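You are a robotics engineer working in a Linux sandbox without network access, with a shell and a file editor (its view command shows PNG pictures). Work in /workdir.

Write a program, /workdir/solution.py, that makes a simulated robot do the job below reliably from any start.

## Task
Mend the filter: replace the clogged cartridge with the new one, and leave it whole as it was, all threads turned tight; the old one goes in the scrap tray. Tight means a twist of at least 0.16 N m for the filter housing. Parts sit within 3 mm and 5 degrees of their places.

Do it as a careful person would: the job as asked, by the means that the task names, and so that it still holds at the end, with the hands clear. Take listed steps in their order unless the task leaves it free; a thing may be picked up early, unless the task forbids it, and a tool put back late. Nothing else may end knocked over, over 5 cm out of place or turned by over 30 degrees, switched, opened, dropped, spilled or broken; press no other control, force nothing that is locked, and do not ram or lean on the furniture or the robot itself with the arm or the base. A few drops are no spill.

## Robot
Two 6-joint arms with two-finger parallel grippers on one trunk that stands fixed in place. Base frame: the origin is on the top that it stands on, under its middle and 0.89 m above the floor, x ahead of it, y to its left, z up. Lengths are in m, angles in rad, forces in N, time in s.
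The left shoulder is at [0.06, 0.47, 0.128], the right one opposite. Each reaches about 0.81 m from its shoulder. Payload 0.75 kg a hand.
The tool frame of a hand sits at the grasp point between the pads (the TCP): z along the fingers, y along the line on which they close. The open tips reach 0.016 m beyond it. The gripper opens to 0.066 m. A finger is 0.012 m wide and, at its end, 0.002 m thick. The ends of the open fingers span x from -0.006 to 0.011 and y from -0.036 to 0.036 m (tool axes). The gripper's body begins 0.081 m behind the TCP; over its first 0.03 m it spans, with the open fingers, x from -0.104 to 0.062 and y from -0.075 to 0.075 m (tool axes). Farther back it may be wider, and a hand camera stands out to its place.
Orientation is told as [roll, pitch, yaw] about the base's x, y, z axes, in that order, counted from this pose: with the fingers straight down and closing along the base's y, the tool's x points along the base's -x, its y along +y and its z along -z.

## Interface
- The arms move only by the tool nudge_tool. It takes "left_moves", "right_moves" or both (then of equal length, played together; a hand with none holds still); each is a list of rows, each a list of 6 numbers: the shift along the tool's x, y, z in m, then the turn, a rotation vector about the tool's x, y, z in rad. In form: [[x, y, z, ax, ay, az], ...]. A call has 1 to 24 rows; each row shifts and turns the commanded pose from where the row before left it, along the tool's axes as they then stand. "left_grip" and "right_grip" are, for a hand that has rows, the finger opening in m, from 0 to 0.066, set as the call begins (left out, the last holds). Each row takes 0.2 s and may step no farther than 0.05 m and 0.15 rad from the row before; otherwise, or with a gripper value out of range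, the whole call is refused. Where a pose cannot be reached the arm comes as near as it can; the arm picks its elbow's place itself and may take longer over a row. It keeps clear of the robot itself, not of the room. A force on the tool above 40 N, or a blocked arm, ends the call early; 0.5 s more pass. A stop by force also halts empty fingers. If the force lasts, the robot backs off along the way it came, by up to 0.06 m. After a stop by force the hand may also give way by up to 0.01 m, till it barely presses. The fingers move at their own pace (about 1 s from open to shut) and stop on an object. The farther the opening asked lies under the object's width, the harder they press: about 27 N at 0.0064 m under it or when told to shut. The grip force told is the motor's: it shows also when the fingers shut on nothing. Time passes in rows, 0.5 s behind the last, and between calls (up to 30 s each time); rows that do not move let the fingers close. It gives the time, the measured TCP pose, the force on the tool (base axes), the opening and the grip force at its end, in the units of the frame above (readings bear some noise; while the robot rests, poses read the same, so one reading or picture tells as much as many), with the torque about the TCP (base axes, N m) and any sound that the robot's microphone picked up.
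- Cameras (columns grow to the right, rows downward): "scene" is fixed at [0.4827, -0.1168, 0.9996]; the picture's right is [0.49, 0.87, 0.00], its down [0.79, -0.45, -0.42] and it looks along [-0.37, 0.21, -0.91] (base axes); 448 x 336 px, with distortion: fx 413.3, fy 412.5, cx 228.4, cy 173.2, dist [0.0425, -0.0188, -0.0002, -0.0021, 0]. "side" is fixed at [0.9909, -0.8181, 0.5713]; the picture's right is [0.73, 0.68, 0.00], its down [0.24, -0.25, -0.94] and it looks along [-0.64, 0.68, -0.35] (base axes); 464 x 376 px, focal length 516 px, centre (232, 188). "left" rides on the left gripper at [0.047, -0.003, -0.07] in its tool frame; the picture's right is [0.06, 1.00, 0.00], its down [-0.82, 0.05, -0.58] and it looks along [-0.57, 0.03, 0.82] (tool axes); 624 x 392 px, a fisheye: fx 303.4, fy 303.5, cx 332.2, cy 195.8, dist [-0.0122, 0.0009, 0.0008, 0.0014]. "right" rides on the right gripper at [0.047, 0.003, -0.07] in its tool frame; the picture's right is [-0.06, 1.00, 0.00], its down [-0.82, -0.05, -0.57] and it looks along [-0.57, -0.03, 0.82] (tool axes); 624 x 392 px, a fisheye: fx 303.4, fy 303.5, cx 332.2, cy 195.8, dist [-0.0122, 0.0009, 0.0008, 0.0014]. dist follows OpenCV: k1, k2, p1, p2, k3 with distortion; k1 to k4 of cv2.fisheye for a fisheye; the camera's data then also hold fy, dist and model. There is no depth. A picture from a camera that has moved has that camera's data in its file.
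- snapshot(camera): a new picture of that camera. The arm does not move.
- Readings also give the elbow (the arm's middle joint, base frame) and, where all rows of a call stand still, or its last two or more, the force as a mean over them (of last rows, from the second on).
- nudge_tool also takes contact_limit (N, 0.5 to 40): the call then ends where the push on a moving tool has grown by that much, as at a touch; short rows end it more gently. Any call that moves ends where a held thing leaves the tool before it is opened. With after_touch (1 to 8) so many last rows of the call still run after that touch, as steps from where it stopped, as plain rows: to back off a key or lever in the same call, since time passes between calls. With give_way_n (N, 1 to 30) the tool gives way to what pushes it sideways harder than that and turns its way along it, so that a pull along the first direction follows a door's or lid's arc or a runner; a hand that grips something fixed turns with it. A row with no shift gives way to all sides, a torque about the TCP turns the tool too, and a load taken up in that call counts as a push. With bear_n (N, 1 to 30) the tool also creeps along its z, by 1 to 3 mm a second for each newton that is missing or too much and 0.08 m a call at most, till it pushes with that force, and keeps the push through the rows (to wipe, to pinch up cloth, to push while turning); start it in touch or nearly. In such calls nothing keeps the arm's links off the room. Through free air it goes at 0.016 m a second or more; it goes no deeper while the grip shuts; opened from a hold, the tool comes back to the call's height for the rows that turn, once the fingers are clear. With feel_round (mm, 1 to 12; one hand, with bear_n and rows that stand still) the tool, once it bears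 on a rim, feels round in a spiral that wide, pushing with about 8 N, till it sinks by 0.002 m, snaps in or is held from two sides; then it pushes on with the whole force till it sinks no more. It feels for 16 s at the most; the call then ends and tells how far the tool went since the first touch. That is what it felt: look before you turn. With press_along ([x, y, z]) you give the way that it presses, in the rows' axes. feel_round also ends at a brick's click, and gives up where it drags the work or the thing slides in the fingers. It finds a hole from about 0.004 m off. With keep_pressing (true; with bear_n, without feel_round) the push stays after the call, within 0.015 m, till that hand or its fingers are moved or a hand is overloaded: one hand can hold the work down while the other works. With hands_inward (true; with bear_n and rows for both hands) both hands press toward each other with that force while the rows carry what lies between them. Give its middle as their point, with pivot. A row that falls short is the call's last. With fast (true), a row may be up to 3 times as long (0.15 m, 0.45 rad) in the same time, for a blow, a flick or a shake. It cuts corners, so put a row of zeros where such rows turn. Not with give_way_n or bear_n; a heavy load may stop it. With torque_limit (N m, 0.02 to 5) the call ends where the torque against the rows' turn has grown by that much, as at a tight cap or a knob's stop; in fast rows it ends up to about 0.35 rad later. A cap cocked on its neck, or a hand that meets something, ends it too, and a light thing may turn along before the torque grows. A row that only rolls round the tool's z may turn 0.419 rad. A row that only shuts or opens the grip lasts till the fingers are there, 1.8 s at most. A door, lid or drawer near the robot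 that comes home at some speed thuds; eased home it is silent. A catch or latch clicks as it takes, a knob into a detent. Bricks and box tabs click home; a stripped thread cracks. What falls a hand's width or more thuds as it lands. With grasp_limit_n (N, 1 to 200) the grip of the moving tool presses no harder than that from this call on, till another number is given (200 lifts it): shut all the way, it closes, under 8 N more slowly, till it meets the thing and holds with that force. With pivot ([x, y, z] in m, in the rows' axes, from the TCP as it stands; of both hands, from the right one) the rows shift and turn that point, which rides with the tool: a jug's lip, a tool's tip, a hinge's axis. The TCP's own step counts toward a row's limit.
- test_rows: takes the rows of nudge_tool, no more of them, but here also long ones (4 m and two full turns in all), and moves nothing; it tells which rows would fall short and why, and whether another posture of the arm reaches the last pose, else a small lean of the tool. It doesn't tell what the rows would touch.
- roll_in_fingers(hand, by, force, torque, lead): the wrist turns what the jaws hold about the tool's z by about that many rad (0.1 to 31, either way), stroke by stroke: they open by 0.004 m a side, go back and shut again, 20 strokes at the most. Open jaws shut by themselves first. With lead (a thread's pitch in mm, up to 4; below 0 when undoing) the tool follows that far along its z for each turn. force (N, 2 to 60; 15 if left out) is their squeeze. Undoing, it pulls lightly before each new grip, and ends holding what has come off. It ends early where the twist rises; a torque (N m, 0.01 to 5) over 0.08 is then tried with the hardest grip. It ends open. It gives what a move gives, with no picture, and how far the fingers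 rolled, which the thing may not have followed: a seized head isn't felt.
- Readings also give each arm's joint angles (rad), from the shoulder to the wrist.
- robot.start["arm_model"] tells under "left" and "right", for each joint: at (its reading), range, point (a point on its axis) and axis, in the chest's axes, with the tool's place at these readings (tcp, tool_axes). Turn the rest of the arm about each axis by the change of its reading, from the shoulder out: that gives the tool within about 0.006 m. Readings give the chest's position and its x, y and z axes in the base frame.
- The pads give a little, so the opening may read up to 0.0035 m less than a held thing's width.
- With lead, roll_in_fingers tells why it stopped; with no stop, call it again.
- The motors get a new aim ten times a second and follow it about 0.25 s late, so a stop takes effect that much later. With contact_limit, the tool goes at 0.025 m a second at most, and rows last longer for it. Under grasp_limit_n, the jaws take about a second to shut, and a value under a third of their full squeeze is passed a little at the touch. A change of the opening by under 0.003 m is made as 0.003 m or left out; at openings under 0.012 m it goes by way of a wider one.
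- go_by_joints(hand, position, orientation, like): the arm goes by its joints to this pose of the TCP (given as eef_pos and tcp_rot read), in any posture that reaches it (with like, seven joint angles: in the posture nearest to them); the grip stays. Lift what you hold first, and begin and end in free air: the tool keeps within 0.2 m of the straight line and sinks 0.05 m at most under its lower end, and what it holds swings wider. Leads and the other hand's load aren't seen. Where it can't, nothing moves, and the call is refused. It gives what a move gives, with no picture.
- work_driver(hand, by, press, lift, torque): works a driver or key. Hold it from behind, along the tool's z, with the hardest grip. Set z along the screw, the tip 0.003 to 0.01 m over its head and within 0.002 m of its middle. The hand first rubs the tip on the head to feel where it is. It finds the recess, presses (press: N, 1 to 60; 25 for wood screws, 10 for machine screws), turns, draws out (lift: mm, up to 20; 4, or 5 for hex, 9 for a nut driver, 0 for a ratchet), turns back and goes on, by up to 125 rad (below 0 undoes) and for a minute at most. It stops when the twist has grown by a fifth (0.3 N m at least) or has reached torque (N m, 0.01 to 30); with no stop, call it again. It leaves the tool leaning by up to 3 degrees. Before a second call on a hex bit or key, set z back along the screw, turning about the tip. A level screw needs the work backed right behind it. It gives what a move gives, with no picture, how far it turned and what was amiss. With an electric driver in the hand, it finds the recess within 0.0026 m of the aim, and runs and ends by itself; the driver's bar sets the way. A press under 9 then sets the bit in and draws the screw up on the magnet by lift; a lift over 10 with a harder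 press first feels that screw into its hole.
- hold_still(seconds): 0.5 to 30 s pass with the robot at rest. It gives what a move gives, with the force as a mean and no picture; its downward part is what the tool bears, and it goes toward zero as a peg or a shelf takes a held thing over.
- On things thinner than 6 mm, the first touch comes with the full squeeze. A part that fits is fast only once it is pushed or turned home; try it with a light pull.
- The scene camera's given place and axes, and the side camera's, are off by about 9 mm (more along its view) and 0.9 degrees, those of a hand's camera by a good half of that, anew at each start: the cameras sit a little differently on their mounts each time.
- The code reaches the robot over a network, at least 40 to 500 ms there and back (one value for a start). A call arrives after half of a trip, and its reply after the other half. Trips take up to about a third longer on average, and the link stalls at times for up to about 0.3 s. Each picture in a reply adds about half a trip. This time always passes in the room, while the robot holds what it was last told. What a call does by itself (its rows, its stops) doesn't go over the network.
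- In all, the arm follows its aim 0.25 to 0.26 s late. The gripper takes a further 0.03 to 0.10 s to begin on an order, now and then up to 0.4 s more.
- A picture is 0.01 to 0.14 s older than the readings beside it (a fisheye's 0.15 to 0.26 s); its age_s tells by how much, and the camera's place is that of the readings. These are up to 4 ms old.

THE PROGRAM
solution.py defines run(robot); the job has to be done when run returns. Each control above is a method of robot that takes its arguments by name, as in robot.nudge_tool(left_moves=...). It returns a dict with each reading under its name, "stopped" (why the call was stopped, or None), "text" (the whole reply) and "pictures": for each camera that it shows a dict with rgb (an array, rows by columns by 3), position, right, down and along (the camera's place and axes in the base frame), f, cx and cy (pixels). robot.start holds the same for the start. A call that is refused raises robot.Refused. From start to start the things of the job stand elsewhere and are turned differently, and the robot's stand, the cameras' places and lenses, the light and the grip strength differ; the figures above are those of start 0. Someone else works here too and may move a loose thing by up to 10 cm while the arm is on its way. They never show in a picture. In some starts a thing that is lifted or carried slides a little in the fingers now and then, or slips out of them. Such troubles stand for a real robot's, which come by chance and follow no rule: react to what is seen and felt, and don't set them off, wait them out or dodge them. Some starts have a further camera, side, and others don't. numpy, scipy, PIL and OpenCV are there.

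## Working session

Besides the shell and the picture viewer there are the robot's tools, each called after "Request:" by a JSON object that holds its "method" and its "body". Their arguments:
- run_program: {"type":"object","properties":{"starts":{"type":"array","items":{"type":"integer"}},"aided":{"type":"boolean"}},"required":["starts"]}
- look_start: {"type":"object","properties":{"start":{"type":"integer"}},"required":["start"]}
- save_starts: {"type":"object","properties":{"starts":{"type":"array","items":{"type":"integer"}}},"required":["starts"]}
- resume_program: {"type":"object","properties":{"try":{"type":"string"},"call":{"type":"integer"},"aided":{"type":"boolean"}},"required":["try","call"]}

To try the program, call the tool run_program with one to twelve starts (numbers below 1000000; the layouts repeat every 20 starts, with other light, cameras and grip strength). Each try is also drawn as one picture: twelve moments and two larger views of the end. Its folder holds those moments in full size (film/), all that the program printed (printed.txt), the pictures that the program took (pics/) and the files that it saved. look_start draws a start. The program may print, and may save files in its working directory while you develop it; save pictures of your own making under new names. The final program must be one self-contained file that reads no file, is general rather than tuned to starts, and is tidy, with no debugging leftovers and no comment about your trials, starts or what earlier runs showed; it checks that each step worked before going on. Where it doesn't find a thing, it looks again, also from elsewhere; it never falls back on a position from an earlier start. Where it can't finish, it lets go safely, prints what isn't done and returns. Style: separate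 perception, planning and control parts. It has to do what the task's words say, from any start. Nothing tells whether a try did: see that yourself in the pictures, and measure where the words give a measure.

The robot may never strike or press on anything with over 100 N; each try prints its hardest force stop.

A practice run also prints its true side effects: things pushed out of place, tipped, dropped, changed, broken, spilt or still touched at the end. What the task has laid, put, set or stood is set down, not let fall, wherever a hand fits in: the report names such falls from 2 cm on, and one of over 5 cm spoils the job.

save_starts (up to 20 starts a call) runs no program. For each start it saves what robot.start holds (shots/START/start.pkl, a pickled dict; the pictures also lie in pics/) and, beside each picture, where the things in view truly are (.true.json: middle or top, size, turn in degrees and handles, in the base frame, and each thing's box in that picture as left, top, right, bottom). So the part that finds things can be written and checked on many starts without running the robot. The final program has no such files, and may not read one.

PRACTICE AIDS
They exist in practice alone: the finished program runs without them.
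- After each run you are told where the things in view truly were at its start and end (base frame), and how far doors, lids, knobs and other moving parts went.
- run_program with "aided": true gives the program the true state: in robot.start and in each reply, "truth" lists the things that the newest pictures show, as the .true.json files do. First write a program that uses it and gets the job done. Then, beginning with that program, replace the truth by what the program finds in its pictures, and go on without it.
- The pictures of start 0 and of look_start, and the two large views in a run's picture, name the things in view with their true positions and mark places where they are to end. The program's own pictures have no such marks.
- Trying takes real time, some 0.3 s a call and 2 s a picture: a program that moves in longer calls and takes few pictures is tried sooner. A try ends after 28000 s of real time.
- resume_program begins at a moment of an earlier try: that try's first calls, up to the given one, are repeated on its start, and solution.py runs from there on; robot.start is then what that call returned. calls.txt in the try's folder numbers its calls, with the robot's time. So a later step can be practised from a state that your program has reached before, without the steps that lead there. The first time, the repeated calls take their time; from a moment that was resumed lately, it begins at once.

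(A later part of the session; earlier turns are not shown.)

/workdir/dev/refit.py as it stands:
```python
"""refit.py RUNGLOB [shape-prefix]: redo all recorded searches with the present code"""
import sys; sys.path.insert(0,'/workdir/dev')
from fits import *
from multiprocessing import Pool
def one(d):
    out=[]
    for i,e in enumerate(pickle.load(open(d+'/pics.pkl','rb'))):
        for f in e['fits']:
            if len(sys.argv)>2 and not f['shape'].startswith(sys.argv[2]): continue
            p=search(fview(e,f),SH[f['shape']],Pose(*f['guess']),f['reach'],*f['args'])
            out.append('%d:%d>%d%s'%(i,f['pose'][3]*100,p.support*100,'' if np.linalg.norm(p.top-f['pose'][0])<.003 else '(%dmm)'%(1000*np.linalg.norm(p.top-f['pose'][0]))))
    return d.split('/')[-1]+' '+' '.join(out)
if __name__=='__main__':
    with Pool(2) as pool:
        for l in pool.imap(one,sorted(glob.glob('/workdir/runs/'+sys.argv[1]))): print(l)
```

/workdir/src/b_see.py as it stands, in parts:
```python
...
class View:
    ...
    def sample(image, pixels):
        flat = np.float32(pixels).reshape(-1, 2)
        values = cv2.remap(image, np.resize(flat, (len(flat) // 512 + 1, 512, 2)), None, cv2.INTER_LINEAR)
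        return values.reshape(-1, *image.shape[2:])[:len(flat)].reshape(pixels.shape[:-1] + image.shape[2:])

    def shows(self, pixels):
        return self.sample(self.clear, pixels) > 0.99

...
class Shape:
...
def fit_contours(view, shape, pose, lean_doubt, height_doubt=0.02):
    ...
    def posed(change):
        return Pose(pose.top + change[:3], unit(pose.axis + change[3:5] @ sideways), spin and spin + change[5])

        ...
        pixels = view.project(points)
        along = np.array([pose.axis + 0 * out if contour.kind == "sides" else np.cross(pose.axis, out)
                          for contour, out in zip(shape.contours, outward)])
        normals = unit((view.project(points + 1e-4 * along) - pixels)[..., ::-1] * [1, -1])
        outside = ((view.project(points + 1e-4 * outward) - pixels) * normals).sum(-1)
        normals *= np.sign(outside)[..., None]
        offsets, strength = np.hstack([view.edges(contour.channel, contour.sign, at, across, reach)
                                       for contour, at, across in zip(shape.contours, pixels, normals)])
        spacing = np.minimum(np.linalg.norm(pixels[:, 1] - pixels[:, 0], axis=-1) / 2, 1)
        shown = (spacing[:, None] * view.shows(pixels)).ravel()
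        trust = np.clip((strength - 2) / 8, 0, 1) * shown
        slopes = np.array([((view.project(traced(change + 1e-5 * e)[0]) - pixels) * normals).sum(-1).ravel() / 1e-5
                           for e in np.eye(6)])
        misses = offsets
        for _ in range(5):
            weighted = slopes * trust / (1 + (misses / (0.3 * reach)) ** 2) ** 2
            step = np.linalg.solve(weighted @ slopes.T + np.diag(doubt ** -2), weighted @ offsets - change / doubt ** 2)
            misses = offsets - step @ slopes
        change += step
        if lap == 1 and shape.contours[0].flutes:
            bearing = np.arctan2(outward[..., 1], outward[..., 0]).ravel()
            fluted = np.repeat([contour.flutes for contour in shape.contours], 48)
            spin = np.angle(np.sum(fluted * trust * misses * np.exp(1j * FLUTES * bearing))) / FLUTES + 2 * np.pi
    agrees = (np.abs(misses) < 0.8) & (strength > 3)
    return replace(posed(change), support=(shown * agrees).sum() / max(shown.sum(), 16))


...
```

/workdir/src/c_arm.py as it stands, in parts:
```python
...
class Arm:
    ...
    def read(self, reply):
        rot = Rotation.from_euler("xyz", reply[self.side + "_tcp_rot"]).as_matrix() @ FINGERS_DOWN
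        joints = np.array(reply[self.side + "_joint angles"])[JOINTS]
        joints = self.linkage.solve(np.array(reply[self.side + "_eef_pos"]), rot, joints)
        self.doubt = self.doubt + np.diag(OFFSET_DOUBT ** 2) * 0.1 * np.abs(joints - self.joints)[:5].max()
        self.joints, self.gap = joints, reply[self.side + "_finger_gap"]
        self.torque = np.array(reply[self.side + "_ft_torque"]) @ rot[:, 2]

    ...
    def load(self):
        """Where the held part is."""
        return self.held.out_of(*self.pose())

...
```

View /workdir/v/m.png

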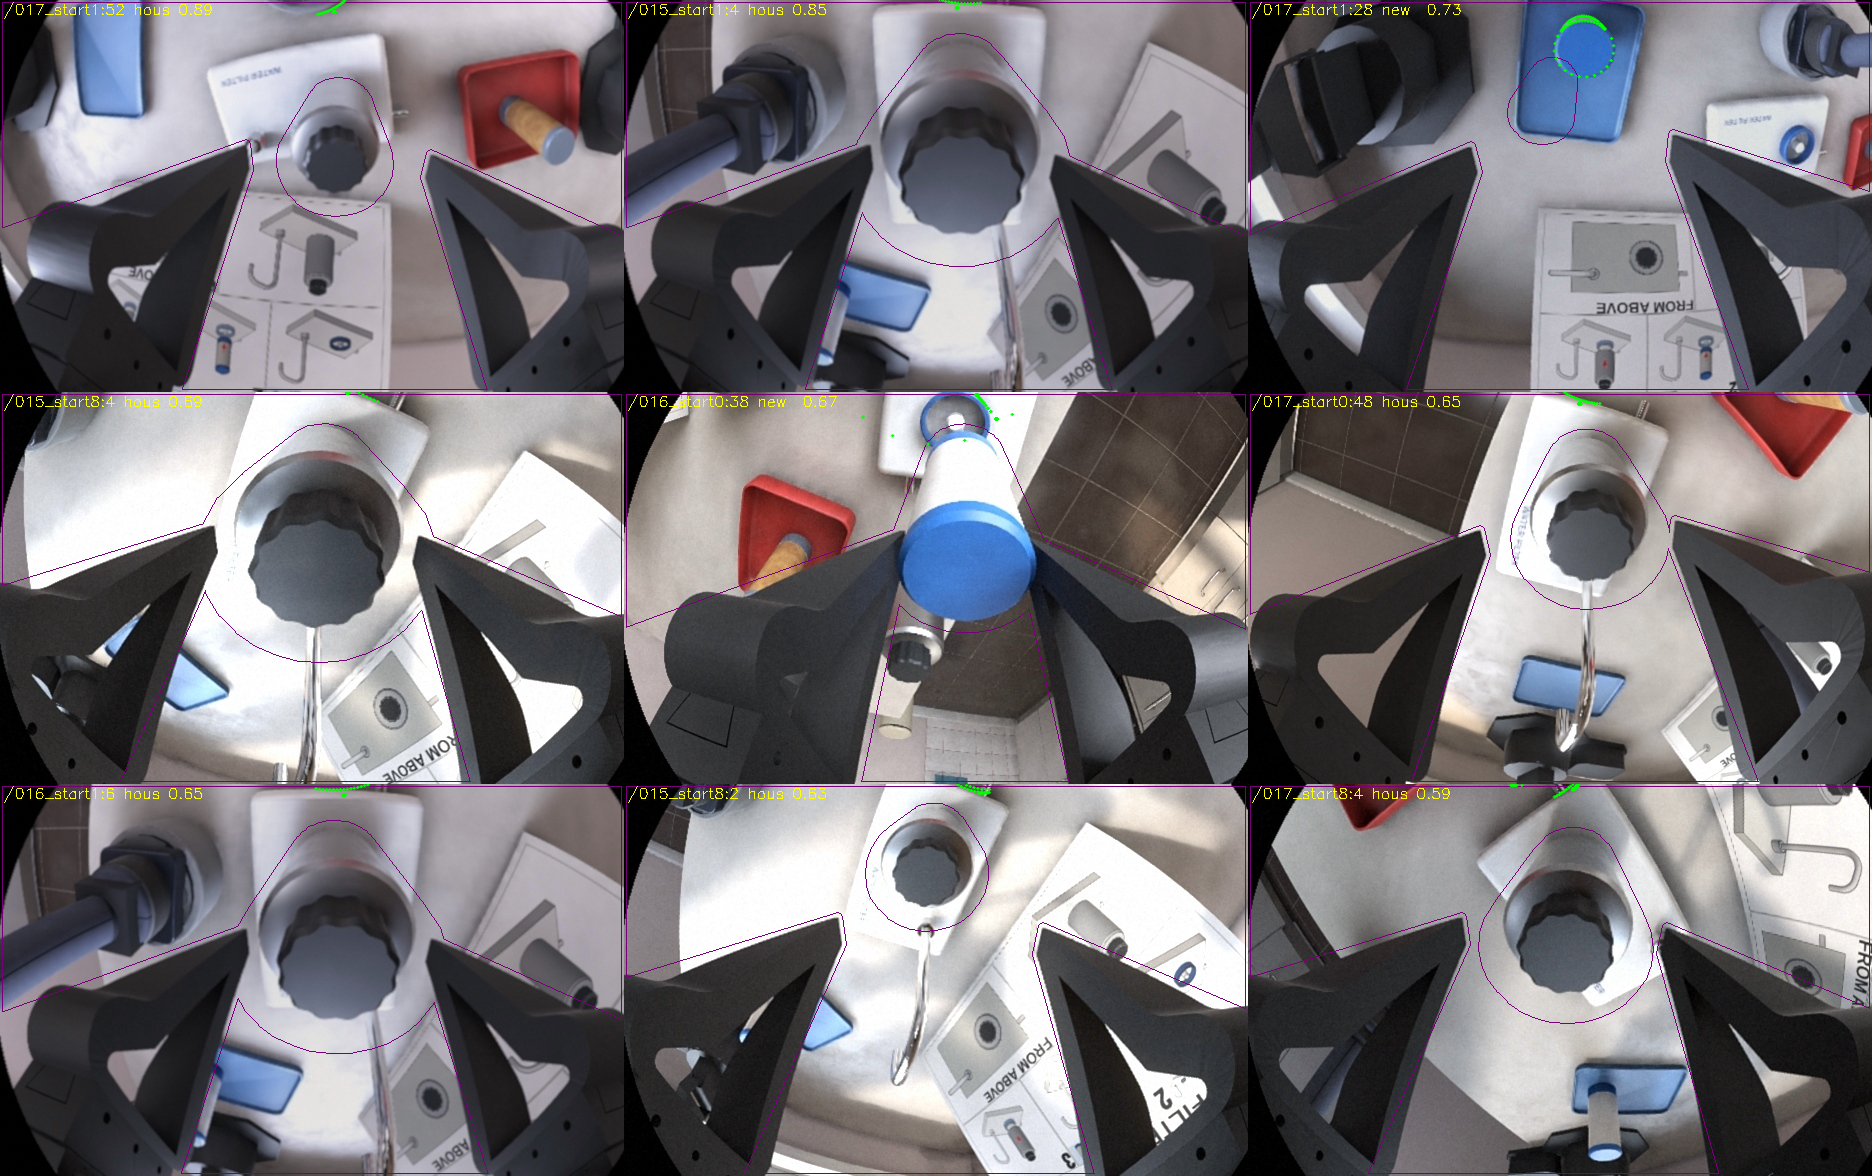

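```bash
cd /workdir; python3 - <<'E'
p='src/b_see.py'; s=open(p).read()
s=s.replace('''        values = cv2.remap(image, np.resize(flat, (len(flat) // 512 + 1, 512, 2)), None, cv2.INTER_LINEAR)
''','''        table = np.resize(flat, (len(flat) // 512 + 1, 512, 2))
        values = cv2.remap(image, table, None, cv2.INTER_LINEAR, borderMode=cv2.BORDER_REPLICATE)
''')
s=s.replace("support=(shown * agrees).sum() / max(shown.sum(), 16))","support=(shown * agrees).sum() / max(shown.sum(), 0.45 * 48 * spacing.sum(), 16))")
open(p,'w').write(s)
E
python3 dev/falsefit.py '01[5-7]_*'; python3 dev/refit.py '01[67]_*'
```

```text
housing 68 [0.28 0.33 0.42 0.84]
new cartridge 26 [0.16 0.23 0.31 0.73]
clogged cartridge 17 [0.23 0.26 0.3  0.34]
016_start0 7:88>88 8:82>82 9:66>68 10:58>59 11:59>61 12:59>62 13:56>59 14:59>59 15:57>57 16:58>56 17:56>57 18:53>59 19:60>60 20:57>60 21:55>55 22:83>81 23:73>67 24:69>68 24:0>0 25:70>70 25:0>0 26:67>71 27:81>89 28:77>74 29:85>77 30:86>82 31:75>62 32:79>74 34:96>91 35:100>93 36:97>91 37:67>61 38:66>64 38:100>96 39:74>68 39:100>100 40:78>77 40:91>95 41:77>74 41:98>98 42:73>69 42:95>94 43:71>72 43:98>95
016_start1 3:80>83 4:76>81 5:68>75 6:70>73 7:70>73 8:74>74 9:76>76 10:74>72 11:72>75 12:76>75 13:76>75 14:73>75 15:73>74 16:71>71 17:72>75 18:72>72 19:73>76 20:79>79 21:71>70 22:65>67 22:0>0
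016_start8 2:73>77 3:69>73 4:67>70 5:64>66 6:69>67 7:73>71 8:73>72 9:70>68 10:71>70 11:72>70 12:72>68 13:68>65 14:67>69 15:75>71 16:73>68 17:76>75 18:72>71 19:78>74 20:76>80 21:65>70 22:33>72(4mm) 22:0>2(26mm) 23:63>74 23:0>0 24:70>70 25:85>88 26:79>80 27:86>81 28:87>79 29:72>65 30:83>73 32:88>88 33:91>86 34:89>88 35:70>72 36:64>63 36:100>100 37:72>66 37:100>98 38:78>72 38:100>100
017_start0 7:86>87 8:59>66 9:65>68 10:60>61 11:54>55 12:59>58 13:54>57 14:58>58 15:56>56 16:55>58 17:57>57 18:56>59 19:58>59 20:56>56 21:82>84 22:79>79 23:79>76 24:78>82 25:74>75 26:77>74 27:83>71 28:85>79 29:71>58 30:79>71 32:94>90 33:98>96 34:97>92 35:70>63 35:100>100 36:79>75 36:89>95 37:73>73 37:89>92 38:75>74 38:86>95 39:81>78 40:84>80 41:89>83 41:83>78 42:77>82 43:76>81 44:72>75 45:74>77 46:74>81 47:75>75 48:72>81 49:71>79 50:68>79 51:65>74 52:67>76 53:69>78 54:64>77 55:64>73 56:65>76 57:68>78 58:64>73 59:69>78 60:67>75
017_start1 3:80>82 4:66>77 5:70>74 6:73>76 7:74>73 8:77>76 9:74>75 10:73>71 11:71>75 12:71>72 13:76>74 14:74>75 15:75>74 16:79>77 17:71>72 18:87>87 19:75>74 20:61>65 21:58>63 22:73>65 23:75>61 24:83>80 25:75>61 26:82>61 28:18>17(38mm) 28:77>72 29:83>80 30:84>82 31:83>79 32:68>61 32:100>96 33:78>77 33:96>94 34:77>73 34:100>100 35:75>73 35:100>83 36:79>71 36:97>95 37:76>73 37:100>94 38:77>71 38:100>91 39:84>76 40:81>81 41:87>75 41:78>73 42:52>57 43:67>67 44:65>64 45:54>58 46:72>73 47:38>56 48:54>55 49:54>57 50:39>58 51:56>58 52:53>60 53:41>56 54:54>61
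017_start19 2:79>83 3:84>83 4:70>69 5:71>71 6:69>70 7:62>65 8:72>72 9:73>72 10:77>77 11:71>71 12:74>71 13:74>74 14:66>68 15:79>86 16:72>76 17:70>77 18:65>76 19:81>76 20:85>77 21:86>79 22:58>49 23:67>57 26:90>85 27:87>86 28:84>83 29:62>61 29:100>100 30:67>69 30:96>90 31:69>66 31:96>98 32:77>78 33:81>78 34:82>72 34:85>80 35:66>75 36:73>79 37:64>71 38:71>77 39:73>78 40:50>62 41:53>65 42:48>59 43:52>65 44:52>66 45:51>64 46:51>64 47:51>64 48:51>65 49:54>64 50:56>66 51:50>64
017_start8 2:74>79 3:89>83 4:79>78 5:72>71 6:75>75 7:71>72 8:69>66 9:68>66 10:73>69 11:70>68 12:74>71 13:69>68 14:73>69 15:75>72 16:70>67 17:71>77 18:64>70 19:65>70 20:80>81 21:75>77 22:87>81 23:84>75 24:85>77 25:75>69 26:84>78 28:91>81 29:87>86 30:91>89 31:62>61 31:100>100 32:73>70 32:93>93 33:70>63 33:100>93 34:68>66 34:100>100 35:84>78 36:81>74 37:81>81 37:79>64 38:79>84 39:76>79 40:70>72 41:68>71 42:71>75 43:41>62(8mm) 44:50>65(7mm) 45:44>67(8mm) 46:49>65(10mm) 47:56>67(3mm) 48:43>63(7mm) 49:54>66
```

```bash
cd /workdir; python3 - <<'E'
p='src/b_see.py'; s=open(p).read()
s=s.replace('''    return replace(posed(change), support=(shown * agrees).sum() / max(shown.sum(), 0.45 * 48 * spacing.sum(), 16))''',
'''    head_in_view = min(view.shows(pixels[:len(shape.head)]).mean() / 0.4, 1)
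    return replace(posed(change), support=head_in_view * (shown * agrees).sum() / max(shown.sum(), 16))''')
open(p,'w').write(s)
E
python3 dev/falsefit.py '01[5-7]_*'; python3 dev/refit.py '017_*'
```

```text
housing 68 [0.28 0.37 0.44 0.84]
new cartridge 26 [0.16 0.24 0.31 0.73]
clogged cartridge 17 [0.24 0.34 0.4  0.47]
017_start0 7:86>87 8:59>66 9:65>68 10:60>61 11:54>55 12:59>58 13:54>57 14:58>58 15:56>56 16:55>58 17:57>57 18:56>59 19:58>59 20:56>56 21:82>84 22:79>79 23:79>76 24:78>82 25:74>75 26:77>74 27:83>71 28:85>79 29:71>58 30:79>71 32:94>90 33:98>96 34:97>92 35:70>63 35:100>100 36:79>75 36:89>95 37:73>73 37:89>92 38:75>74 38:86>95 39:81>78 40:84>80 41:89>83 41:83>78 42:77>82 43:76>81 44:72>75 45:74>77 46:74>81 47:75>75 48:72>81 49:71>79 50:68>79 51:65>74 52:67>76 53:69>78 54:64>77 55:64>73 56:65>76 57:68>78 58:64>73 59:69>78 60:67>75
017_start1 3:80>82 4:66>77 5:70>74 6:73>76 7:74>73 8:77>76 9:74>75 10:73>71 11:71>75 12:71>72 13:76>74 14:74>75 15:75>74 16:79>77 17:71>72 18:87>87 19:75>74 20:61>65 21:58>63 22:73>65 23:75>61 24:83>80 25:75>61 26:82>61 28:18>17(38mm) 28:77>72 29:83>80 30:84>82 31:83>79 32:68>61 32:100>96 33:78>77 33:96>94 34:77>73 34:100>100 35:75>73 35:100>83 36:79>71 36:97>95 37:76>73 37:100>94 38:77>71 38:100>91 39:84>76 40:81>81 41:87>75 41:78>73 42:52>57 43:67>67 44:65>64 45:54>58 46:72>73 47:38>56 48:54>55 49:54>57 50:39>58 51:56>58 52:53>60 53:41>56 54:54>61
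017_start19 2:79>83 3:84>83 4:70>69 5:71>71 6:69>70 7:62>65 8:72>72 9:73>72 10:77>77 11:71>71 12:74>71 13:74>74 14:66>68 15:79>86 16:72>76 17:70>77 18:65>76 19:81>76 20:85>77 21:86>79 22:58>49 23:67>57 26:90>85 27:87>86 28:84>83 29:62>61 29:100>100 30:67>69 30:96>90 31:69>66 31:96>98 32:77>78 33:81>78 34:82>72 34:85>80 35:66>75 36:73>79 37:64>71 38:71>77 39:73>78 40:50>62 41:53>65 42:48>59 43:52>65 44:52>66 45:51>64 46:51>64 47:51>64 48:51>65 49:54>64 50:56>66 51:50>64
017_start8 2:74>79 3:89>83 4:79>78 5:72>71 6:75>75 7:71>72 8:69>66 9:68>66 10:73>69 11:70>68 12:74>71 13:69>68 14:73>69 15:75>72 16:70>67 17:71>77 18:64>70 19:65>70 20:80>81 21:75>77 22:87>81 23:84>75 24:85>77 25:75>69 26:84>78 28:91>81 29:87>86 30:91>89 31:62>61 31:100>100 32:73>70 32:93>93 33:70>63 33:100>93 34:68>66 34:100>100 35:84>78 36:81>74 37:81>81 37:79>64 38:79>84 39:76>79 40:70>72 41:68>71 42:71>75 43:41>62(8mm) 44:50>65(7mm) 45:44>67(8mm) 46:49>65(10mm) 47:56>67(3mm) 48:43>63(7mm) 49:54>66
```

View /workdir/v/m.png

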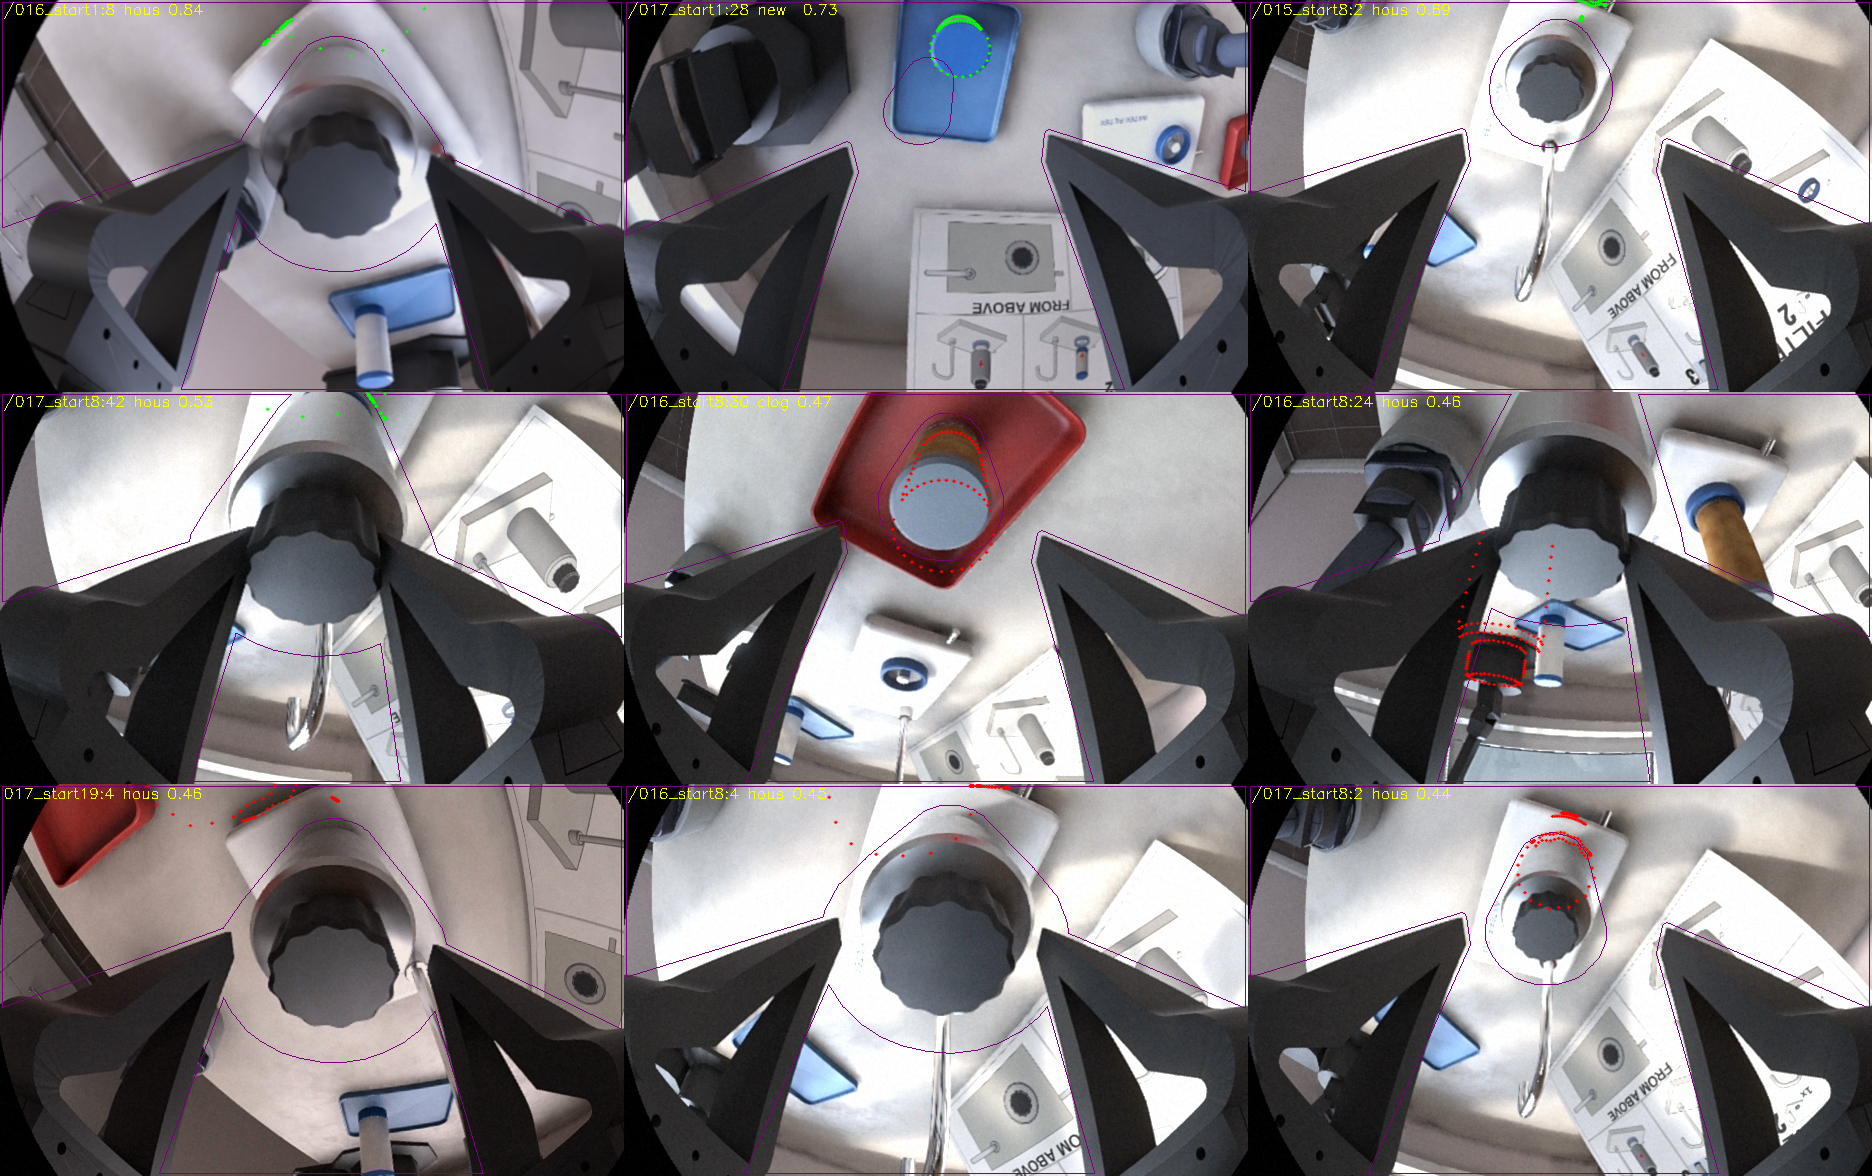

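```bash
cd /workdir; python3 - <<'E'
p='src/b_see.py'; s=open(p).read()
s=s.replace('''        spacing = np.minimum(np.linalg.norm(pixels[:, 1] - pixels[:, 0], axis=-1) / 2, 1)
        shown = (spacing[:, None] * view.shows(pixels)).ravel()
''','''        spacing = np.minimum(np.linalg.norm(np.gradient(pixels, axis=1), axis=-1) / 2, 1)
        shown = (spacing * view.shows(pixels)).ravel()
''')
s=s.replace('''    head_in_view = min(view.shows(pixels[:len(shape.head)]).mean() / 0.4, 1)
    return replace(posed(change), support=head_in_view * (shown * agrees).sum() / max(shown.sum(), 16))''',
'''    return replace(posed(change), support=(shown * agrees).sum() / max(shown.sum(), 14 * len(shape.contours)))''')
open(p,'w').write(s)
E
python3 dev/falsefit.py '01[5-7]_*'; python3 dev/refit.py '017_*'
```

```text
housing 68 [0.25 0.29 0.35 0.5 ]
new cartridge 26 [0.18 0.25 0.32 0.72]
clogged cartridge 17 [0.27 0.32 0.37 0.44]
017_start0 7:86>88 8:59>69 9:65>70 10:60>62 11:54>56 12:59>60 13:54>58 14:58>59 15:56>56 16:55>59 17:57>58 18:56>59 19:58>60 20:56>56 21:82>83 22:79>78 23:79>77 24:78>81 25:74>78 26:77>74 27:83>73 28:85>78 29:71>59 30:79>76 32:94>90 33:98>96 34:97>92 35:70>63 35:100>100 36:79>75 36:89>95 37:73>74 37:89>95 38:75>73 38:86>93 39:81>82 40:84>80 41:89>84 41:83>69 42:77>84 43:76>82 44:72>76 45:74>76 46:74>81 47:75>75 48:72>83 49:71>80 50:68>79 51:65>76 52:67>78 53:69>80 54:64>78 55:64>75 56:65>79 57:68>78 58:64>74 59:69>80 60:67>77
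017_start1 3:80>84 4:66>79 5:70>77 6:73>77 7:74>75 8:77>78 9:74>75 10:73>72 11:71>77 12:71>74 13:76>76 14:74>75 15:75>76 16:79>78 17:71>73 18:87>87 19:75>74 20:61>65 21:58>65 22:73>64 23:75>63 24:83>81 25:75>62 26:82>64 28:18>17(37mm) 28:77>74 29:83>80 30:84>82 31:83>77 32:68>61 32:100>91 33:78>76 33:96>98 34:77>76 34:100>100 35:75>74 35:100>84 36:79>70 36:97>96 37:76>71 37:100>94 38:77>71 38:100>93 39:84>82 40:81>79 41:87>77 41:78>75 42:52>60 43:67>68 44:65>63 45:54>59 46:72>72 47:38>58 48:54>56 49:54>59 50:39>57 51:56>59 52:53>62 53:41>57 54:54>62
017_start19 2:79>85 3:84>83 4:70>71 5:71>73 6:69>71 7:62>67 8:72>74 9:73>74 10:77>78 11:71>72 12:74>72 13:74>73 14:66>69 15:79>87 16:72>76 17:70>78 18:65>77 19:81>78 20:85>81 21:86>80 22:58>50 23:67>60 26:90>85 27:87>85 28:84>81 29:62>62 29:100>100 30:67>68 30:96>87 31:69>67 31:96>98 32:77>79 33:81>79 34:82>73 34:85>77 35:66>77 36:73>79 37:64>70 38:71>77 39:73>77 40:50>63 41:53>65 42:48>62 43:52>64 44:52>65 45:51>64 46:51>64 47:51>65 48:51>65 49:54>63 50:56>67 51:50>64
017_start8 2:74>80 3:89>84 4:79>79 5:72>73 6:75>75 7:71>72 8:69>68 9:68>67 10:73>71 11:70>69 12:74>72 13:69>69 14:73>70 15:75>74 16:70>68 17:71>78 18:64>70 19:65>70 20:80>81 21:75>78 22:87>83 23:84>76 24:85>77 25:75>70 26:84>80 28:91>84 29:87>85 30:91>88 31:62>62 31:100>100 32:73>69 32:93>94 33:70>63 33:100>100 34:68>66 34:100>96 35:84>81 36:81>74 37:81>83 37:79>66(5mm) 38:79>84 39:76>79 40:70>72 41:68>70 42:71>74 43:41>62(8mm) 44:50>67(7mm) 45:44>66(8mm) 46:49>64(10mm) 47:56>67(3mm) 48:43>65(8mm) 49:54>68
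```

```bash
cd /workdir; python3 - <<'E'
import pickle, numpy as np
np.set_printoptions(precision=3,suppress=True,linewidth=200)
for r in ('017_start0','017_start19'):
    M=pickle.load(open('runs/%s/moves.pkl'%r,'rb'))
    for m in M[-14:-3]:
        print(m['call'],m['n'],m['grip'],m['o'],'q6 %.3f -> %.3f aim %.3f'%(m['q0'][5],m['q1'][5],m['aim'][5]),m['ft'],(m['stop'] or '')[:30])
    print()
E
grep -n -i "torque" runs/00*/printed.txt | head -20
```

```text
279 4 None {} q6 -0.888 -> -0.888 aim -0.885 [ 2.8   5.8   0.9   0.05 -0.08  0.1 ] 
280 1 0 {} q6 -0.888 -> -0.886 aim -0.885 [ 3.3   5.5  -0.4   0.01  0.01  0.11] 
281 17 None {'torque_limit': 0.3} q6 -0.886 -> 1.207 aim 1.215 [ 4.6   5.8  -0.6   0.19  0.14  0.33] 
282 1 0.06 {} q6 1.207 -> 1.213 aim 1.215 [ 1.3   3.   -0.1   0.06 -0.11  0.11] 
283 8 None {} q6 1.213 -> -0.867 aim -0.880 [ 1.    2.3  -2.3   0.13  0.05 -0.08] 
285 5 None {} q6 -0.866 -> -0.883 aim -0.896 [-0.4   1.7   2.7  -0.09  0.12 -0.12] 
286 1 0 {} q6 -0.883 -> -0.884 aim -0.896 [-2.7  -2.8   3.6   0.02 -0.07 -0.21] 
287 17 None {'torque_limit': 0.3} q6 -0.884 -> -0.606 aim 1.204 [-1.9   0.2   2.    0.03 -0.44 -0.44] stopped in row 3 (right hand):
288 1 0.06 {} q6 -0.606 -> -0.611 aim -0.606 [ 0.2   1.2  -0.7  -0.1  -0.05 -0.04] 
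289 3 None {} q6 -0.611 -> -0.883 aim -0.883 [-2.9  -8.6  -3.4   0.11  0.03 -0.11] 
291 1 0.066 {} q6 -0.885 -> -0.888 aim -0.883 [-2.1  -4.3  -1.6  -0.03 -0.09 -0.1 ] 

239 5 None {} q6 1.202 -> 1.222 aim 1.219 [ 0.9   0.4   2.1   0.07 -0.02 -0.12] 
240 1 0 {} q6 1.222 -> 1.223 aim 1.219 [ 1.5   1.2   3.1  -0.21 -0.1  -0.07] 
241 17 None {'torque_limit': 0.3} q6 1.223 -> -0.855 aim -0.881 [ 1.   -1.8   2.4  -0.05 -0.26  0.44] 
242 1 0.06 {} q6 -0.855 -> -0.872 aim -0.881 [-0.2   2.3  -0.3   0.09  0.02  0.05] 
243 8 None {} q6 -0.872 -> 1.200 aim 1.197 [-0.1   1.6   0.2   0.12  0.02 -0.11] 
245 5 None {} q6 1.198 -> 1.216 aim 1.218 [  3.6  -10.4    1.6    0.07   0.02  -0.1 ] 
246 1 0 {} q6 1.216 -> 1.220 aim 1.218 [ 0.3  -4.2   1.3  -0.11 -0.03 -0.06] 
247 17 None {'torque_limit': 0.3} q6 1.220 -> 1.083 aim -0.882 [ 0.7   1.9   0.1  -0.13  0.06 -0.43] stopped in row 3 (left hand): 
248 1 0.06 {} q6 1.083 -> 1.091 aim 1.083 [-0.2   2.3  -0.8  -0.04 -0.04 -0.09] 
249 3 None {} q6 1.091 -> 1.223 aim 1.214 [ 0.5   0.1   0.3  -0.03  0.08 -0.08] 
251 1 0.066 {} q6 1.221 -> 1.223 aim 1.214 [-0.9   4.1  -1.3  -0.05 -0.05 -0.06] 

runs/002_start8/printed.txt:1:dict_keys(['stopped', 'text', 't', 'left_eef_pos', 'left_tcp_rot', 'left_ft_force', 'left_ft_torque', 'left_finger_gap', 'left_grasp_force', 'left_joint angles', 'left_elbow', 'right_eef_pos', 'right_tcp_rot', 'right_ft_force', 'right_ft_torque', 'right_finger_gap', 'right_grasp_force', 'right_joint angles', 'right_elbow', 'chest position', 'chest axes', 'truth', 'pictures', 'arm_model'])
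runs/002_start8/printed.txt:9:left_ft_torque: [0.03, -0.03, -0.07]
runs/002_start8/printed.txt:17:right_ft_torque: [0.0, -0.13, -0.13]
runs/002_start8/printed.txt:25:dict_keys(['stopped', 'text', 't', 'left_eef_pos', 'left_tcp_rot', 'left_ft_force', 'left_ft_torque', 'left_finger_gap', 'left_grasp_force', 'left_joint angles', 'left_elbow', 'right_eef_pos', 'right_tcp_rot', 'right_ft_force', 'right_ft_torque', 'right_finger_gap', 'right_grasp_force', 'right_joint angles', 'right_elbow', "left joints allow a turn about the tool's z of", 'chest position', 'chest axes', 'truth', 'pictures']) dict_keys([])
runs/002_start8/printed.txt:37:left_ft_torque: [0.09, 0.06, 0.09]
runs/002_start8/printed.txt:46:right_ft_torque: [0.01, -0.03, -0.07]
```

```bash
cd /workdir; python3 - <<'E'
import pickle, numpy as np
for r in ('017_start0','017_start19'):
    P=pickle.load(open('runs/%s/pics.pkl'%r,'rb'))
    print(P[0]['truth'].keys())
    for i in list(range(8,14))+list(range(len(P)-5,len(P))):
        print(i,P[i]['call'],{k:(v.get('centre'),v.get('yaw')) for k,v in P[i]['truth'].items() if 'filter' in k})
    print(P[-1]['truth'])
E
cat runs/017_start0/printed.txt; ls runs/017_start0/film
```

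```text
dict_keys(['water filter base', 'new cartridge', 'filter housing', 'scrap', 'blue saucer tray', 'scrap tray'])
8 21 {'water filter base': ([0.204, 0.009, 0.098], 99.0), 'filter housing': ([0.212, -0.037, 0.093], 99.0), 'water filter leaflet': ([-0.21, 0.107, 0.133], 99.0)}
9 23 {'water filter base': ([0.204, 0.009, 0.098], 99.0), 'filter housing': ([0.212, -0.037, 0.093], 99.0), 'water filter leaflet': ([-0.21, 0.107, 0.133], 99.0)}
10 26 {'water filter base': ([0.204, 0.009, 0.098], 99.0), 'filter housing': ([0.212, -0.037, 0.093], 99.0), 'water filter leaflet': ([-0.21, 0.107, 0.133], 99.0)}
11 33 {'water filter base': ([0.204, 0.009, 0.098], 99.0), 'filter housing': ([0.212, -0.037, 0.094], -141.0), 'water filter leaflet': ([-0.21, 0.107, 0.133], 99.0)}
12 42 {'water filter base': ([0.204, 0.009, 0.098], 99.0), 'filter housing': ([0.212, -0.037, 0.095], -21.0), 'water filter leaflet': ([-0.21, 0.107, 0.133], 99.0)}
13 48 {'water filter base': ([0.204, 0.009, 0.098], 99.0), 'filter housing': ([0.212, -0.037, 0.096], 98.0), 'water filter leaflet': ([-0.21, 0.107, 0.133], 99.0)}
56 263 {'water filter base': ([0.204, 0.009, 0.098], 99.0), 'filter housing': ([0.212, -0.037, 0.096], -148.0), 'water filter leaflet': ([-0.21, 0.107, 0.133], 99.0)}
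57 269 {'water filter base': ([0.204, 0.009, 0.098], 99.0), 'filter housing': ([0.212, -0.037, 0.095], 93.0), 'water filter leaflet': ([-0.21, 0.107, 0.133], 99.0)}
58 275 {'water filter base': ([0.204, 0.009, 0.098], 99.0), 'filter housing': ([0.212, -0.037, 0.094], -29.0), 'water filter leaflet': ([-0.21, 0.107, 0.133], 99.0)}
59 284 {'water filter base': ([0.204, 0.009, 0.098], 99.0), 'filter housing': ([0.212, -0.037, 0.093], -148.0), 'water filter leaflet': ([-0.21, 0.107, 0.133], 99.0)}
60 290 {'water filter base': ([0.204, 0.009, 0.098], 99.0), 'filter housing': ([0.212, -0.037, 0.093], -158.0), 'water filter leaflet': ([-0.21, 0.107, 0.133], 99.0)}
{'water filter base': {'name': 'water filter base', 'centre': [0.204, 0.009, 0.098], 'size': [0.246, 0.124, 0.196], 'yaw': 99.0, 'tilt': 0, 'foot_top_z': [0.0, 0.196]}, 'new cartridge': {'name': 'new cartridge', 'centre': [0.211, -0.037, 0.078], 'size': [0.042, 0.042, 0.105], 'yaw': 24.0, 'tilt': 0, 'foot_top_z': [0.025, 0.13]}, 'filter housing': {'name': 'filter housing', 'centre': [0.212, -0.037, 0.093], 'size': [0.062, 0.062, 0.136], 'yaw': -158.0, 'tilt': 0, 'foot_top_z': [0.025, 0.161]}, 'clogged cartridge': {'name': 'clogged cartridge', 'centre': [0.082, -0.23, 0.057], 'size': [0.042, 0.042, 0.105], 'yaw': 113.0, 'tilt': 0, 'foot_top_z': [0.004, 0.109]}, 'scrap': {'name': 'scrap', 'top': [0.075, -0.234, 0.004], 'size': [0.164, 0.124], 'yaw': 81.0}, 'scrap tray': {'name': 'scrap tray', 'centre': [0.075, -0.234, 0.015], 'size': [0.17, 0.13, 0.03], 'yaw': 81.0, 'tilt': 0, 'foot_top_z': [0.0, 0.03]}, 'blue saucer tray': {'name': 'blue saucer tray', 'centre': [0.086, 0.273, 0.006], 'size': [0.12, 0.16, 0.011], 'yaw': 98.0, 'tilt': 0, 'foot_top_z': [0.0, 0.011]}, 'water filter leaflet': {'name': 'water filter leaflet',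 'centre': [-0.21, 0.107, 0.133], 'size': [0.42, 0.193, 0.265], 'yaw': 99.0, 'tilt': 0, 'foot_top_z': [0.0, 0.265]}}
dict_keys(['water filter base', 'new cartridge', 'filter housing', 'scrap', 'blue saucer tray', 'scrap tray'])
8 39 {'water filter base': ([0.218, 0.016, 0.098], -93.0), 'filter housing': ([0.221, 0.062, 0.097], 29.0), 'water filter leaflet': ([0.465, -0.047, 0.133], -94.0)}
9 45 {'water filter base': ([0.218, 0.016, 0.098], -93.0), 'filter housing': ([0.221, 0.062, 0.098], 149.0), 'water filter leaflet': ([0.465, -0.047, 0.133], -94.0)}
10 53 {'water filter base': ([0.218, 0.016, 0.098], -93.0), 'filter housing': ([0.221, 0.062, 0.099], -91.0), 'water filter leaflet': ([0.465, -0.047, 0.133], -94.0)}
11 59 {'water filter base': ([0.218, 0.016, 0.098], -93.0), 'filter housing': ([0.221, 0.062, 0.1], 30.0), 'water filter leaflet': ([0.465, -0.047, 0.133], -94.0)}
12 66 {'water filter base': ([0.218, 0.016, 0.098], -93.0), 'filter housing': ([0.221, 0.062, 0.101], 149.0), 'water filter leaflet': ([0.465, -0.047, 0.133], -94.0)}
13 74 {'water filter base': ([0.218, 0.016, 0.098], -93.0), 'filter housing': ([0.221, 0.062, 0.102], -91.0), 'water filter leaflet': ([0.465, -0.047, 0.133], -94.0)}
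47 226 {'water filter base': ([0.218, 0.016, 0.098], -93.0), 'filter housing': ([0.221, 0.062, 0.096], 31.0), 'water filter leaflet': ([0.465, -0.047, 0.133], -94.0)}
48 232 {'water filter base': ([0.218, 0.016, 0.098], -93.0), 'filter housing': ([0.221, 0.062, 0.095], -88.0), 'water filter leaflet': ([0.465, -0.047, 0.133], -94.0)}
49 238 {'water filter base': ([0.218, 0.016, 0.098], -93.0), 'filter housing': ([0.221, 0.062, 0.094], 153.0), 'water filter leaflet': ([0.465, -0.047, 0.133], -94.0)}
50 244 {'water filter base': ([0.218, 0.016, 0.098], -93.0), 'filter housing': ([0.221, 0.062, 0.093], 33.0), 'water filter leaflet': ([0.465, -0.047, 0.133], -94.0)}
51 250 {'water filter base': ([0.218, 0.016, 0.098], -94.0), 'filter housing': ([0.221, 0.062, 0.093], 32.0), 'water filter leaflet': ([0.465, -0.047, 0.133], -94.0)}
{'water filter base': {'name': 'water filter base', 'centre': [0.218, 0.016, 0.098], 'size': [0.246, 0.124, 0.196], 'yaw': -94.0, 'tilt': 0, 'foot_top_z': [0.0, 0.196]}, 'new cartridge': {'name': 'new cartridge', 'centre': [0.221, 0.063, 0.078], 'size': [0.042, 0.042, 0.105], 'yaw': -32.0, 'tilt': 0, 'foot_top_z': [0.025, 0.13]}, 'filter housing': {'name': 'filter housing', 'centre': [0.221, 0.062, 0.093], 'size': [0.062, 0.062, 0.136], 'yaw': 32.0, 'tilt': 0, 'foot_top_z': [0.025, 0.161]}, 'clogged cartridge': {'name': 'clogged cartridge', 'centre': [0.06, 0.251, 0.057], 'size': [0.042, 0.042, 0.105], 'yaw': -115.0, 'tilt': 0, 'foot_top_z': [0.004, 0.109]}, 'scrap': {'name': 'scrap', 'top': [0.072, 0.267, 0.004], 'size': [0.164, 0.124], 'yaw': -98.0}, 'water filter leaflet': {'name': 'water filter leaflet', 'centre': [0.465, -0.047, 0.133], 'size': [0.42, 0.193, 0.265], 'yaw': -94.0, 'tilt': 0, 'foot_top_z': [0.0, 0.265]}, 'scrap tray': {'name': 'scrap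 tray', 'centre': [0.072, 0.267, 0.015], 'size': [0.17, 0.13, 0.03], 'yaw': -98.0, 'tilt': 0, 'foot_top_z': [0.0, 0.03]}, 'blue saucer tray': {'name': 'blue saucer tray', 'centre': [0.152, -0.275, 0.006], 'size': [0.12, 0.16, 0.011], 'yaw': -108.0, 'tilt': 0, 'foot_top_z': [0.0, 0.011]}}
The filter has its new cartridge and is tight; the old one is in the scrap tray.
calls 295 pics 61 t 589.6
00_0s.png
01_22s.png
02_49s.png
03_87s.png
04_114s.png
05_144s.png
06_181s.png
07_229s.png
08_289s.png
09_400s.png
10_495s.png
11_590s.png
```

```bash
cd /workdir; cp solution.py dev/solution_017.py; cat > solution.py <<'E'
import numpy as np
def run(robot):
    S='right'
    def go(a,grip=None,n=1,**k):
        if grip is not None: k[S+'_grip']=grip
        r=robot.nudge_tool(**{S+'_moves':[[0,0,0,0,0,a/n]]*n+[[0]*6]*2},**k)
        t=robot.snapshot(camera='scene')['truth']; T={x['name']:x for x in t}
        print('%.2f'%a,'q6',r[S+'_joint angles'][6],'Tz',r[S+'_ft_torque'][2],'gap',r[S+'_finger_gap'],r[S+'_grasp_force'],'hous',T['filter housing']['yaw'],T['filter housing']['centre'],'base',T['water filter base']['yaw'],r['stopped'],[l for l in r['text'].split('\n') if 'sound' in l])
    go(1.5,n=10)
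    for i in range(14): go(0.08)
    for i in range(10): go(-0.03)
    for i in range(4): go(-0.08)
    for i in range(10): go(0.08)
    go(0,0.066)
E
```

```text
(no output)
```

Request:
{"method": "resume_program", "body": {"try": "017_start0", "call": 280, "aided": true}}

```text
start 0: the program ran to its end; ended at 634 s after 80 calls; force stops 0; side effects: none; picture: runs/018_start0/film.png
truly, at the start (base frame, m): water filter base middle [0.204, 0.009, 0.098], turned 99.0 degrees; new cartridge middle [0.124, 0.279, 0.057], turned 98.0 degrees; filter housing middle [0.212, -0.037, 0.093], turned 99.0 degrees; scrap top [0.075, -0.234, 0.004], turned 81.0 degrees; scrap tray middle [0.075, -0.234, 0.015], turned 81.0 degrees; blue saucer tray middle [0.086, 0.273, 0.006], turned 98.0 degrees
truly, at the end (base frame, m): water filter base middle [0.207, 0.007, 0.098], turned 98.0 degrees; new cartridge middle [0.212, -0.038, 0.078], turned 22.0 degrees; filter housing middle [0.213, -0.038, 0.093], turned -162.0 degrees; clogged cartridge middle [0.082, -0.23, 0.057], turned 113.0 degrees; scrap top [0.075, -0.234, 0.004], turned 81.0 degrees; scrap tray middle [0.075, -0.234, 0.015], turned 81.0 degrees; blue saucer tray middle [0.086, 0.273, 0.006], turned 98.0 degrees; water filter leaflet middle [-0.21, 0.107, 0.133], turned 99.0 degrees
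0.212, -0.037, 0.093] base 99.0 None []
0.08 q6 1.635 Tz 0.57 gap 0.039 26.9 hous -160.0 [0.212, -0.037, 0.093] base 99.0 None []
0.08 q6 1.717 Tz 0.45 gap 0.0385 26.9 hous -160.0 [0.212, -0.037, 0.093] base 99.0 None []
-0.03 q6 1.717 Tz -0.26 gap 0.0385 27.0 hous -160.0 [0.212, -0.037, 0.093] base 99.0 None []
-0.03 q6 1.693 Tz -0.33 gap 0.0382 27.6 hous -160.0 [0.212, -0.037, 0.093] base 99.0 None []
-0.03 q6 1.665 Tz -0.44 gap 0.0382 26.6 hous -160.0 [0.212, -0.037, 0.093] base 99.0 None []
-0.03 q6 1.635 Tz -0.42 gap 0.0382 27.0 hous -158.0 [0.212, -0.037, 0.093] base 99.0 None []
-0.03 q6 1.604 Tz -0.45 gap 0.038 27.0 hous -157.0 [0.212, -0.037, 0.093] base 99.0 None []
-0.03 q6 1.576 Tz -0.44 gap 0.038 27.1 hous -156.0 [0.212, -0.037, 0.093] base 99.0 None []
-0.03 q6 1.546 Tz -0.45 gap 0.038 26.6 hous -154.0 [0.212, -0.037, 0.093] base 99.0 None []
-0.03 q6 1.518 Tz -0.46 gap 0.038 26.9 hous -153.0 [0.212, -0.037, 0.093] base 99.0 None []
-0.03 q6 1.477 Tz -0.41 gap 0.038 27.3 hous -151.0 [0.212, -0.037, 0.093] base 99.0 None []
-0.03 q6 1.456 Tz -0.4 gap 0.038 27.5 hous -149.0 [0.212, -0.037, 0.093] base 99.0 None []
-0.08 q6 1.368 Tz -0.33 gap 0.038 27.0 hous -144.0 [0.212, -0.037, 0.093] base 99.0 None []
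-0.08 q6 1.283 Tz -0.24 gap 0.038 27.1 hous -139.0 [0.212, -0.037, 0.093] base 99.0 None []
-0.08 q6 1.21 Tz -0.24 gap 0.038 27.3 hous -135.0 [0.212, -0.037, 0.093] base 99.0 None []
-0.08 q6 1.126 Tz -0.19 gap 0.038 26.9 hous -130.0 [0.212, -0.037, 0.093] base 99.0 None []
0.08 q6 1.185 Tz 0.16 gap 0.038 27.0 hous -134.0 [0.212, -0.037, 0.093] base 99.0 None []
0.08 q6 1.264 Tz 0.2 gap 0.038 26.7 hous -138.0 [0.212, -0.037, 0.093] base 99.0 None []
0.08 q6 1.34 Tz 0.31 gap 0.038 26.9 hous -143.0 [0.212, -0.037, 0.093] base 99.0 None []
0.08 q6 1.419 Tz 0.35 gap 0.038 26.0 hous -147.0 [0.212, -0.037, 0.093] base 99.0 None []
0.08 q6 1.496 Tz 0.47 gap 0.038 26.9 hous -151.0 [0.212, -0.037, 0.093] base 99.0 None []
0.08 q6 1.583 Tz 0.45 gap 0.0377 26.9 hous -153.0 [0.212, -0.037, 0.093] base 99.0 None []
0.08 q6 1.66 Tz 0.45 gap 0.0375 27.3 hous -157.0 [0.212, -0.037, 0.093] base 99.0 None []
0.08 q6 1.737 Tz 0.46 gap 0.0375 27.0 hous -161.0 [0.212, -0.037, 0.093] base 99.0 None []
0.08 q6 1.82 Tz 0.37 gap 0.037 26.5 hous -161.0 [0.212, -0.038, 0.093] base 98.0 None []
0.08 q6 1.894 Tz 0.63 gap 0.0367 27.4 hous -162.0 [0.213, -0.038, 0.093] base 98.0 None []
0.00 q6 1.911 Tz 0.1 gap 0.0658 0.1 hous -162.0 [0.213, -0.038, 0.093] base 98.0 None []
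```

```bash
cd /workdir; cat runs/018_start0/printed.txt | head -18
```

```text
1.50 q6 0.613 Tz 0.12 gap 0.0387 27.1 hous -114.0 [0.212, -0.037, 0.094] base 99.0 None []
0.08 q6 0.693 Tz 0.16 gap 0.0387 26.8 hous -119.0 [0.212, -0.037, 0.094] base 99.0 None []
0.08 q6 0.77 Tz 0.12 gap 0.0387 27.0 hous -123.0 [0.212, -0.037, 0.094] base 99.0 None []
0.08 q6 0.85 Tz 0.2 gap 0.0387 27.4 hous -128.0 [0.212, -0.037, 0.094] base 99.0 None []
0.08 q6 0.934 Tz 0.18 gap 0.0387 27.1 hous -133.0 [0.212, -0.037, 0.093] base 99.0 None []
0.08 q6 1.009 Tz 0.21 gap 0.0387 27.3 hous -137.0 [0.212, -0.037, 0.093] base 99.0 None []
0.08 q6 1.087 Tz 0.25 gap 0.0387 27.2 hous -141.0 [0.212, -0.037, 0.093] base 99.0 None []
0.08 q6 1.169 Tz 0.28 gap 0.0387 27.0 hous -146.0 [0.212, -0.037, 0.093] base 99.0 None []
0.08 q6 1.248 Tz 0.36 gap 0.0387 27.1 hous -150.0 [0.212, -0.037, 0.093] base 99.0 None []
0.08 q6 1.319 Tz 0.45 gap 0.0387 26.5 hous -154.0 [0.212, -0.037, 0.093] base 99.0 None []
0.08 q6 1.395 Tz 0.43 gap 0.0387 27.1 hous -158.0 [0.212, -0.037, 0.093] base 99.0 None []
0.08 q6 1.477 Tz 0.62 gap 0.0387 27.1 hous -160.0 [0.212, -0.037, 0.093] base 99.0 None []
0.08 q6 1.552 Tz 0.64 gap 0.039 27.1 hous -160.0 [0.212, -0.037, 0.093] base 99.0 None []
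0.08 q6 1.635 Tz 0.57 gap 0.039 26.9 hous -160.0 [0.212, -0.037, 0.093] base 99.0 None []
0.08 q6 1.717 Tz 0.45 gap 0.0385 26.9 hous -160.0 [0.212, -0.037, 0.093] base 99.0 None []
-0.03 q6 1.717 Tz -0.26 gap 0.0385 27.0 hous -160.0 [0.212, -0.037, 0.093] base 99.0 None []
-0.03 q6 1.693 Tz -0.33 gap 0.0382 27.6 hous -160.0 [0.212, -0.037, 0.093] base 99.0 None []
-0.03 q6 1.665 Tz -0.44 gap 0.0382 26.6 hous -160.0 [0.212, -0.037, 0.093] base 99.0 None []
```

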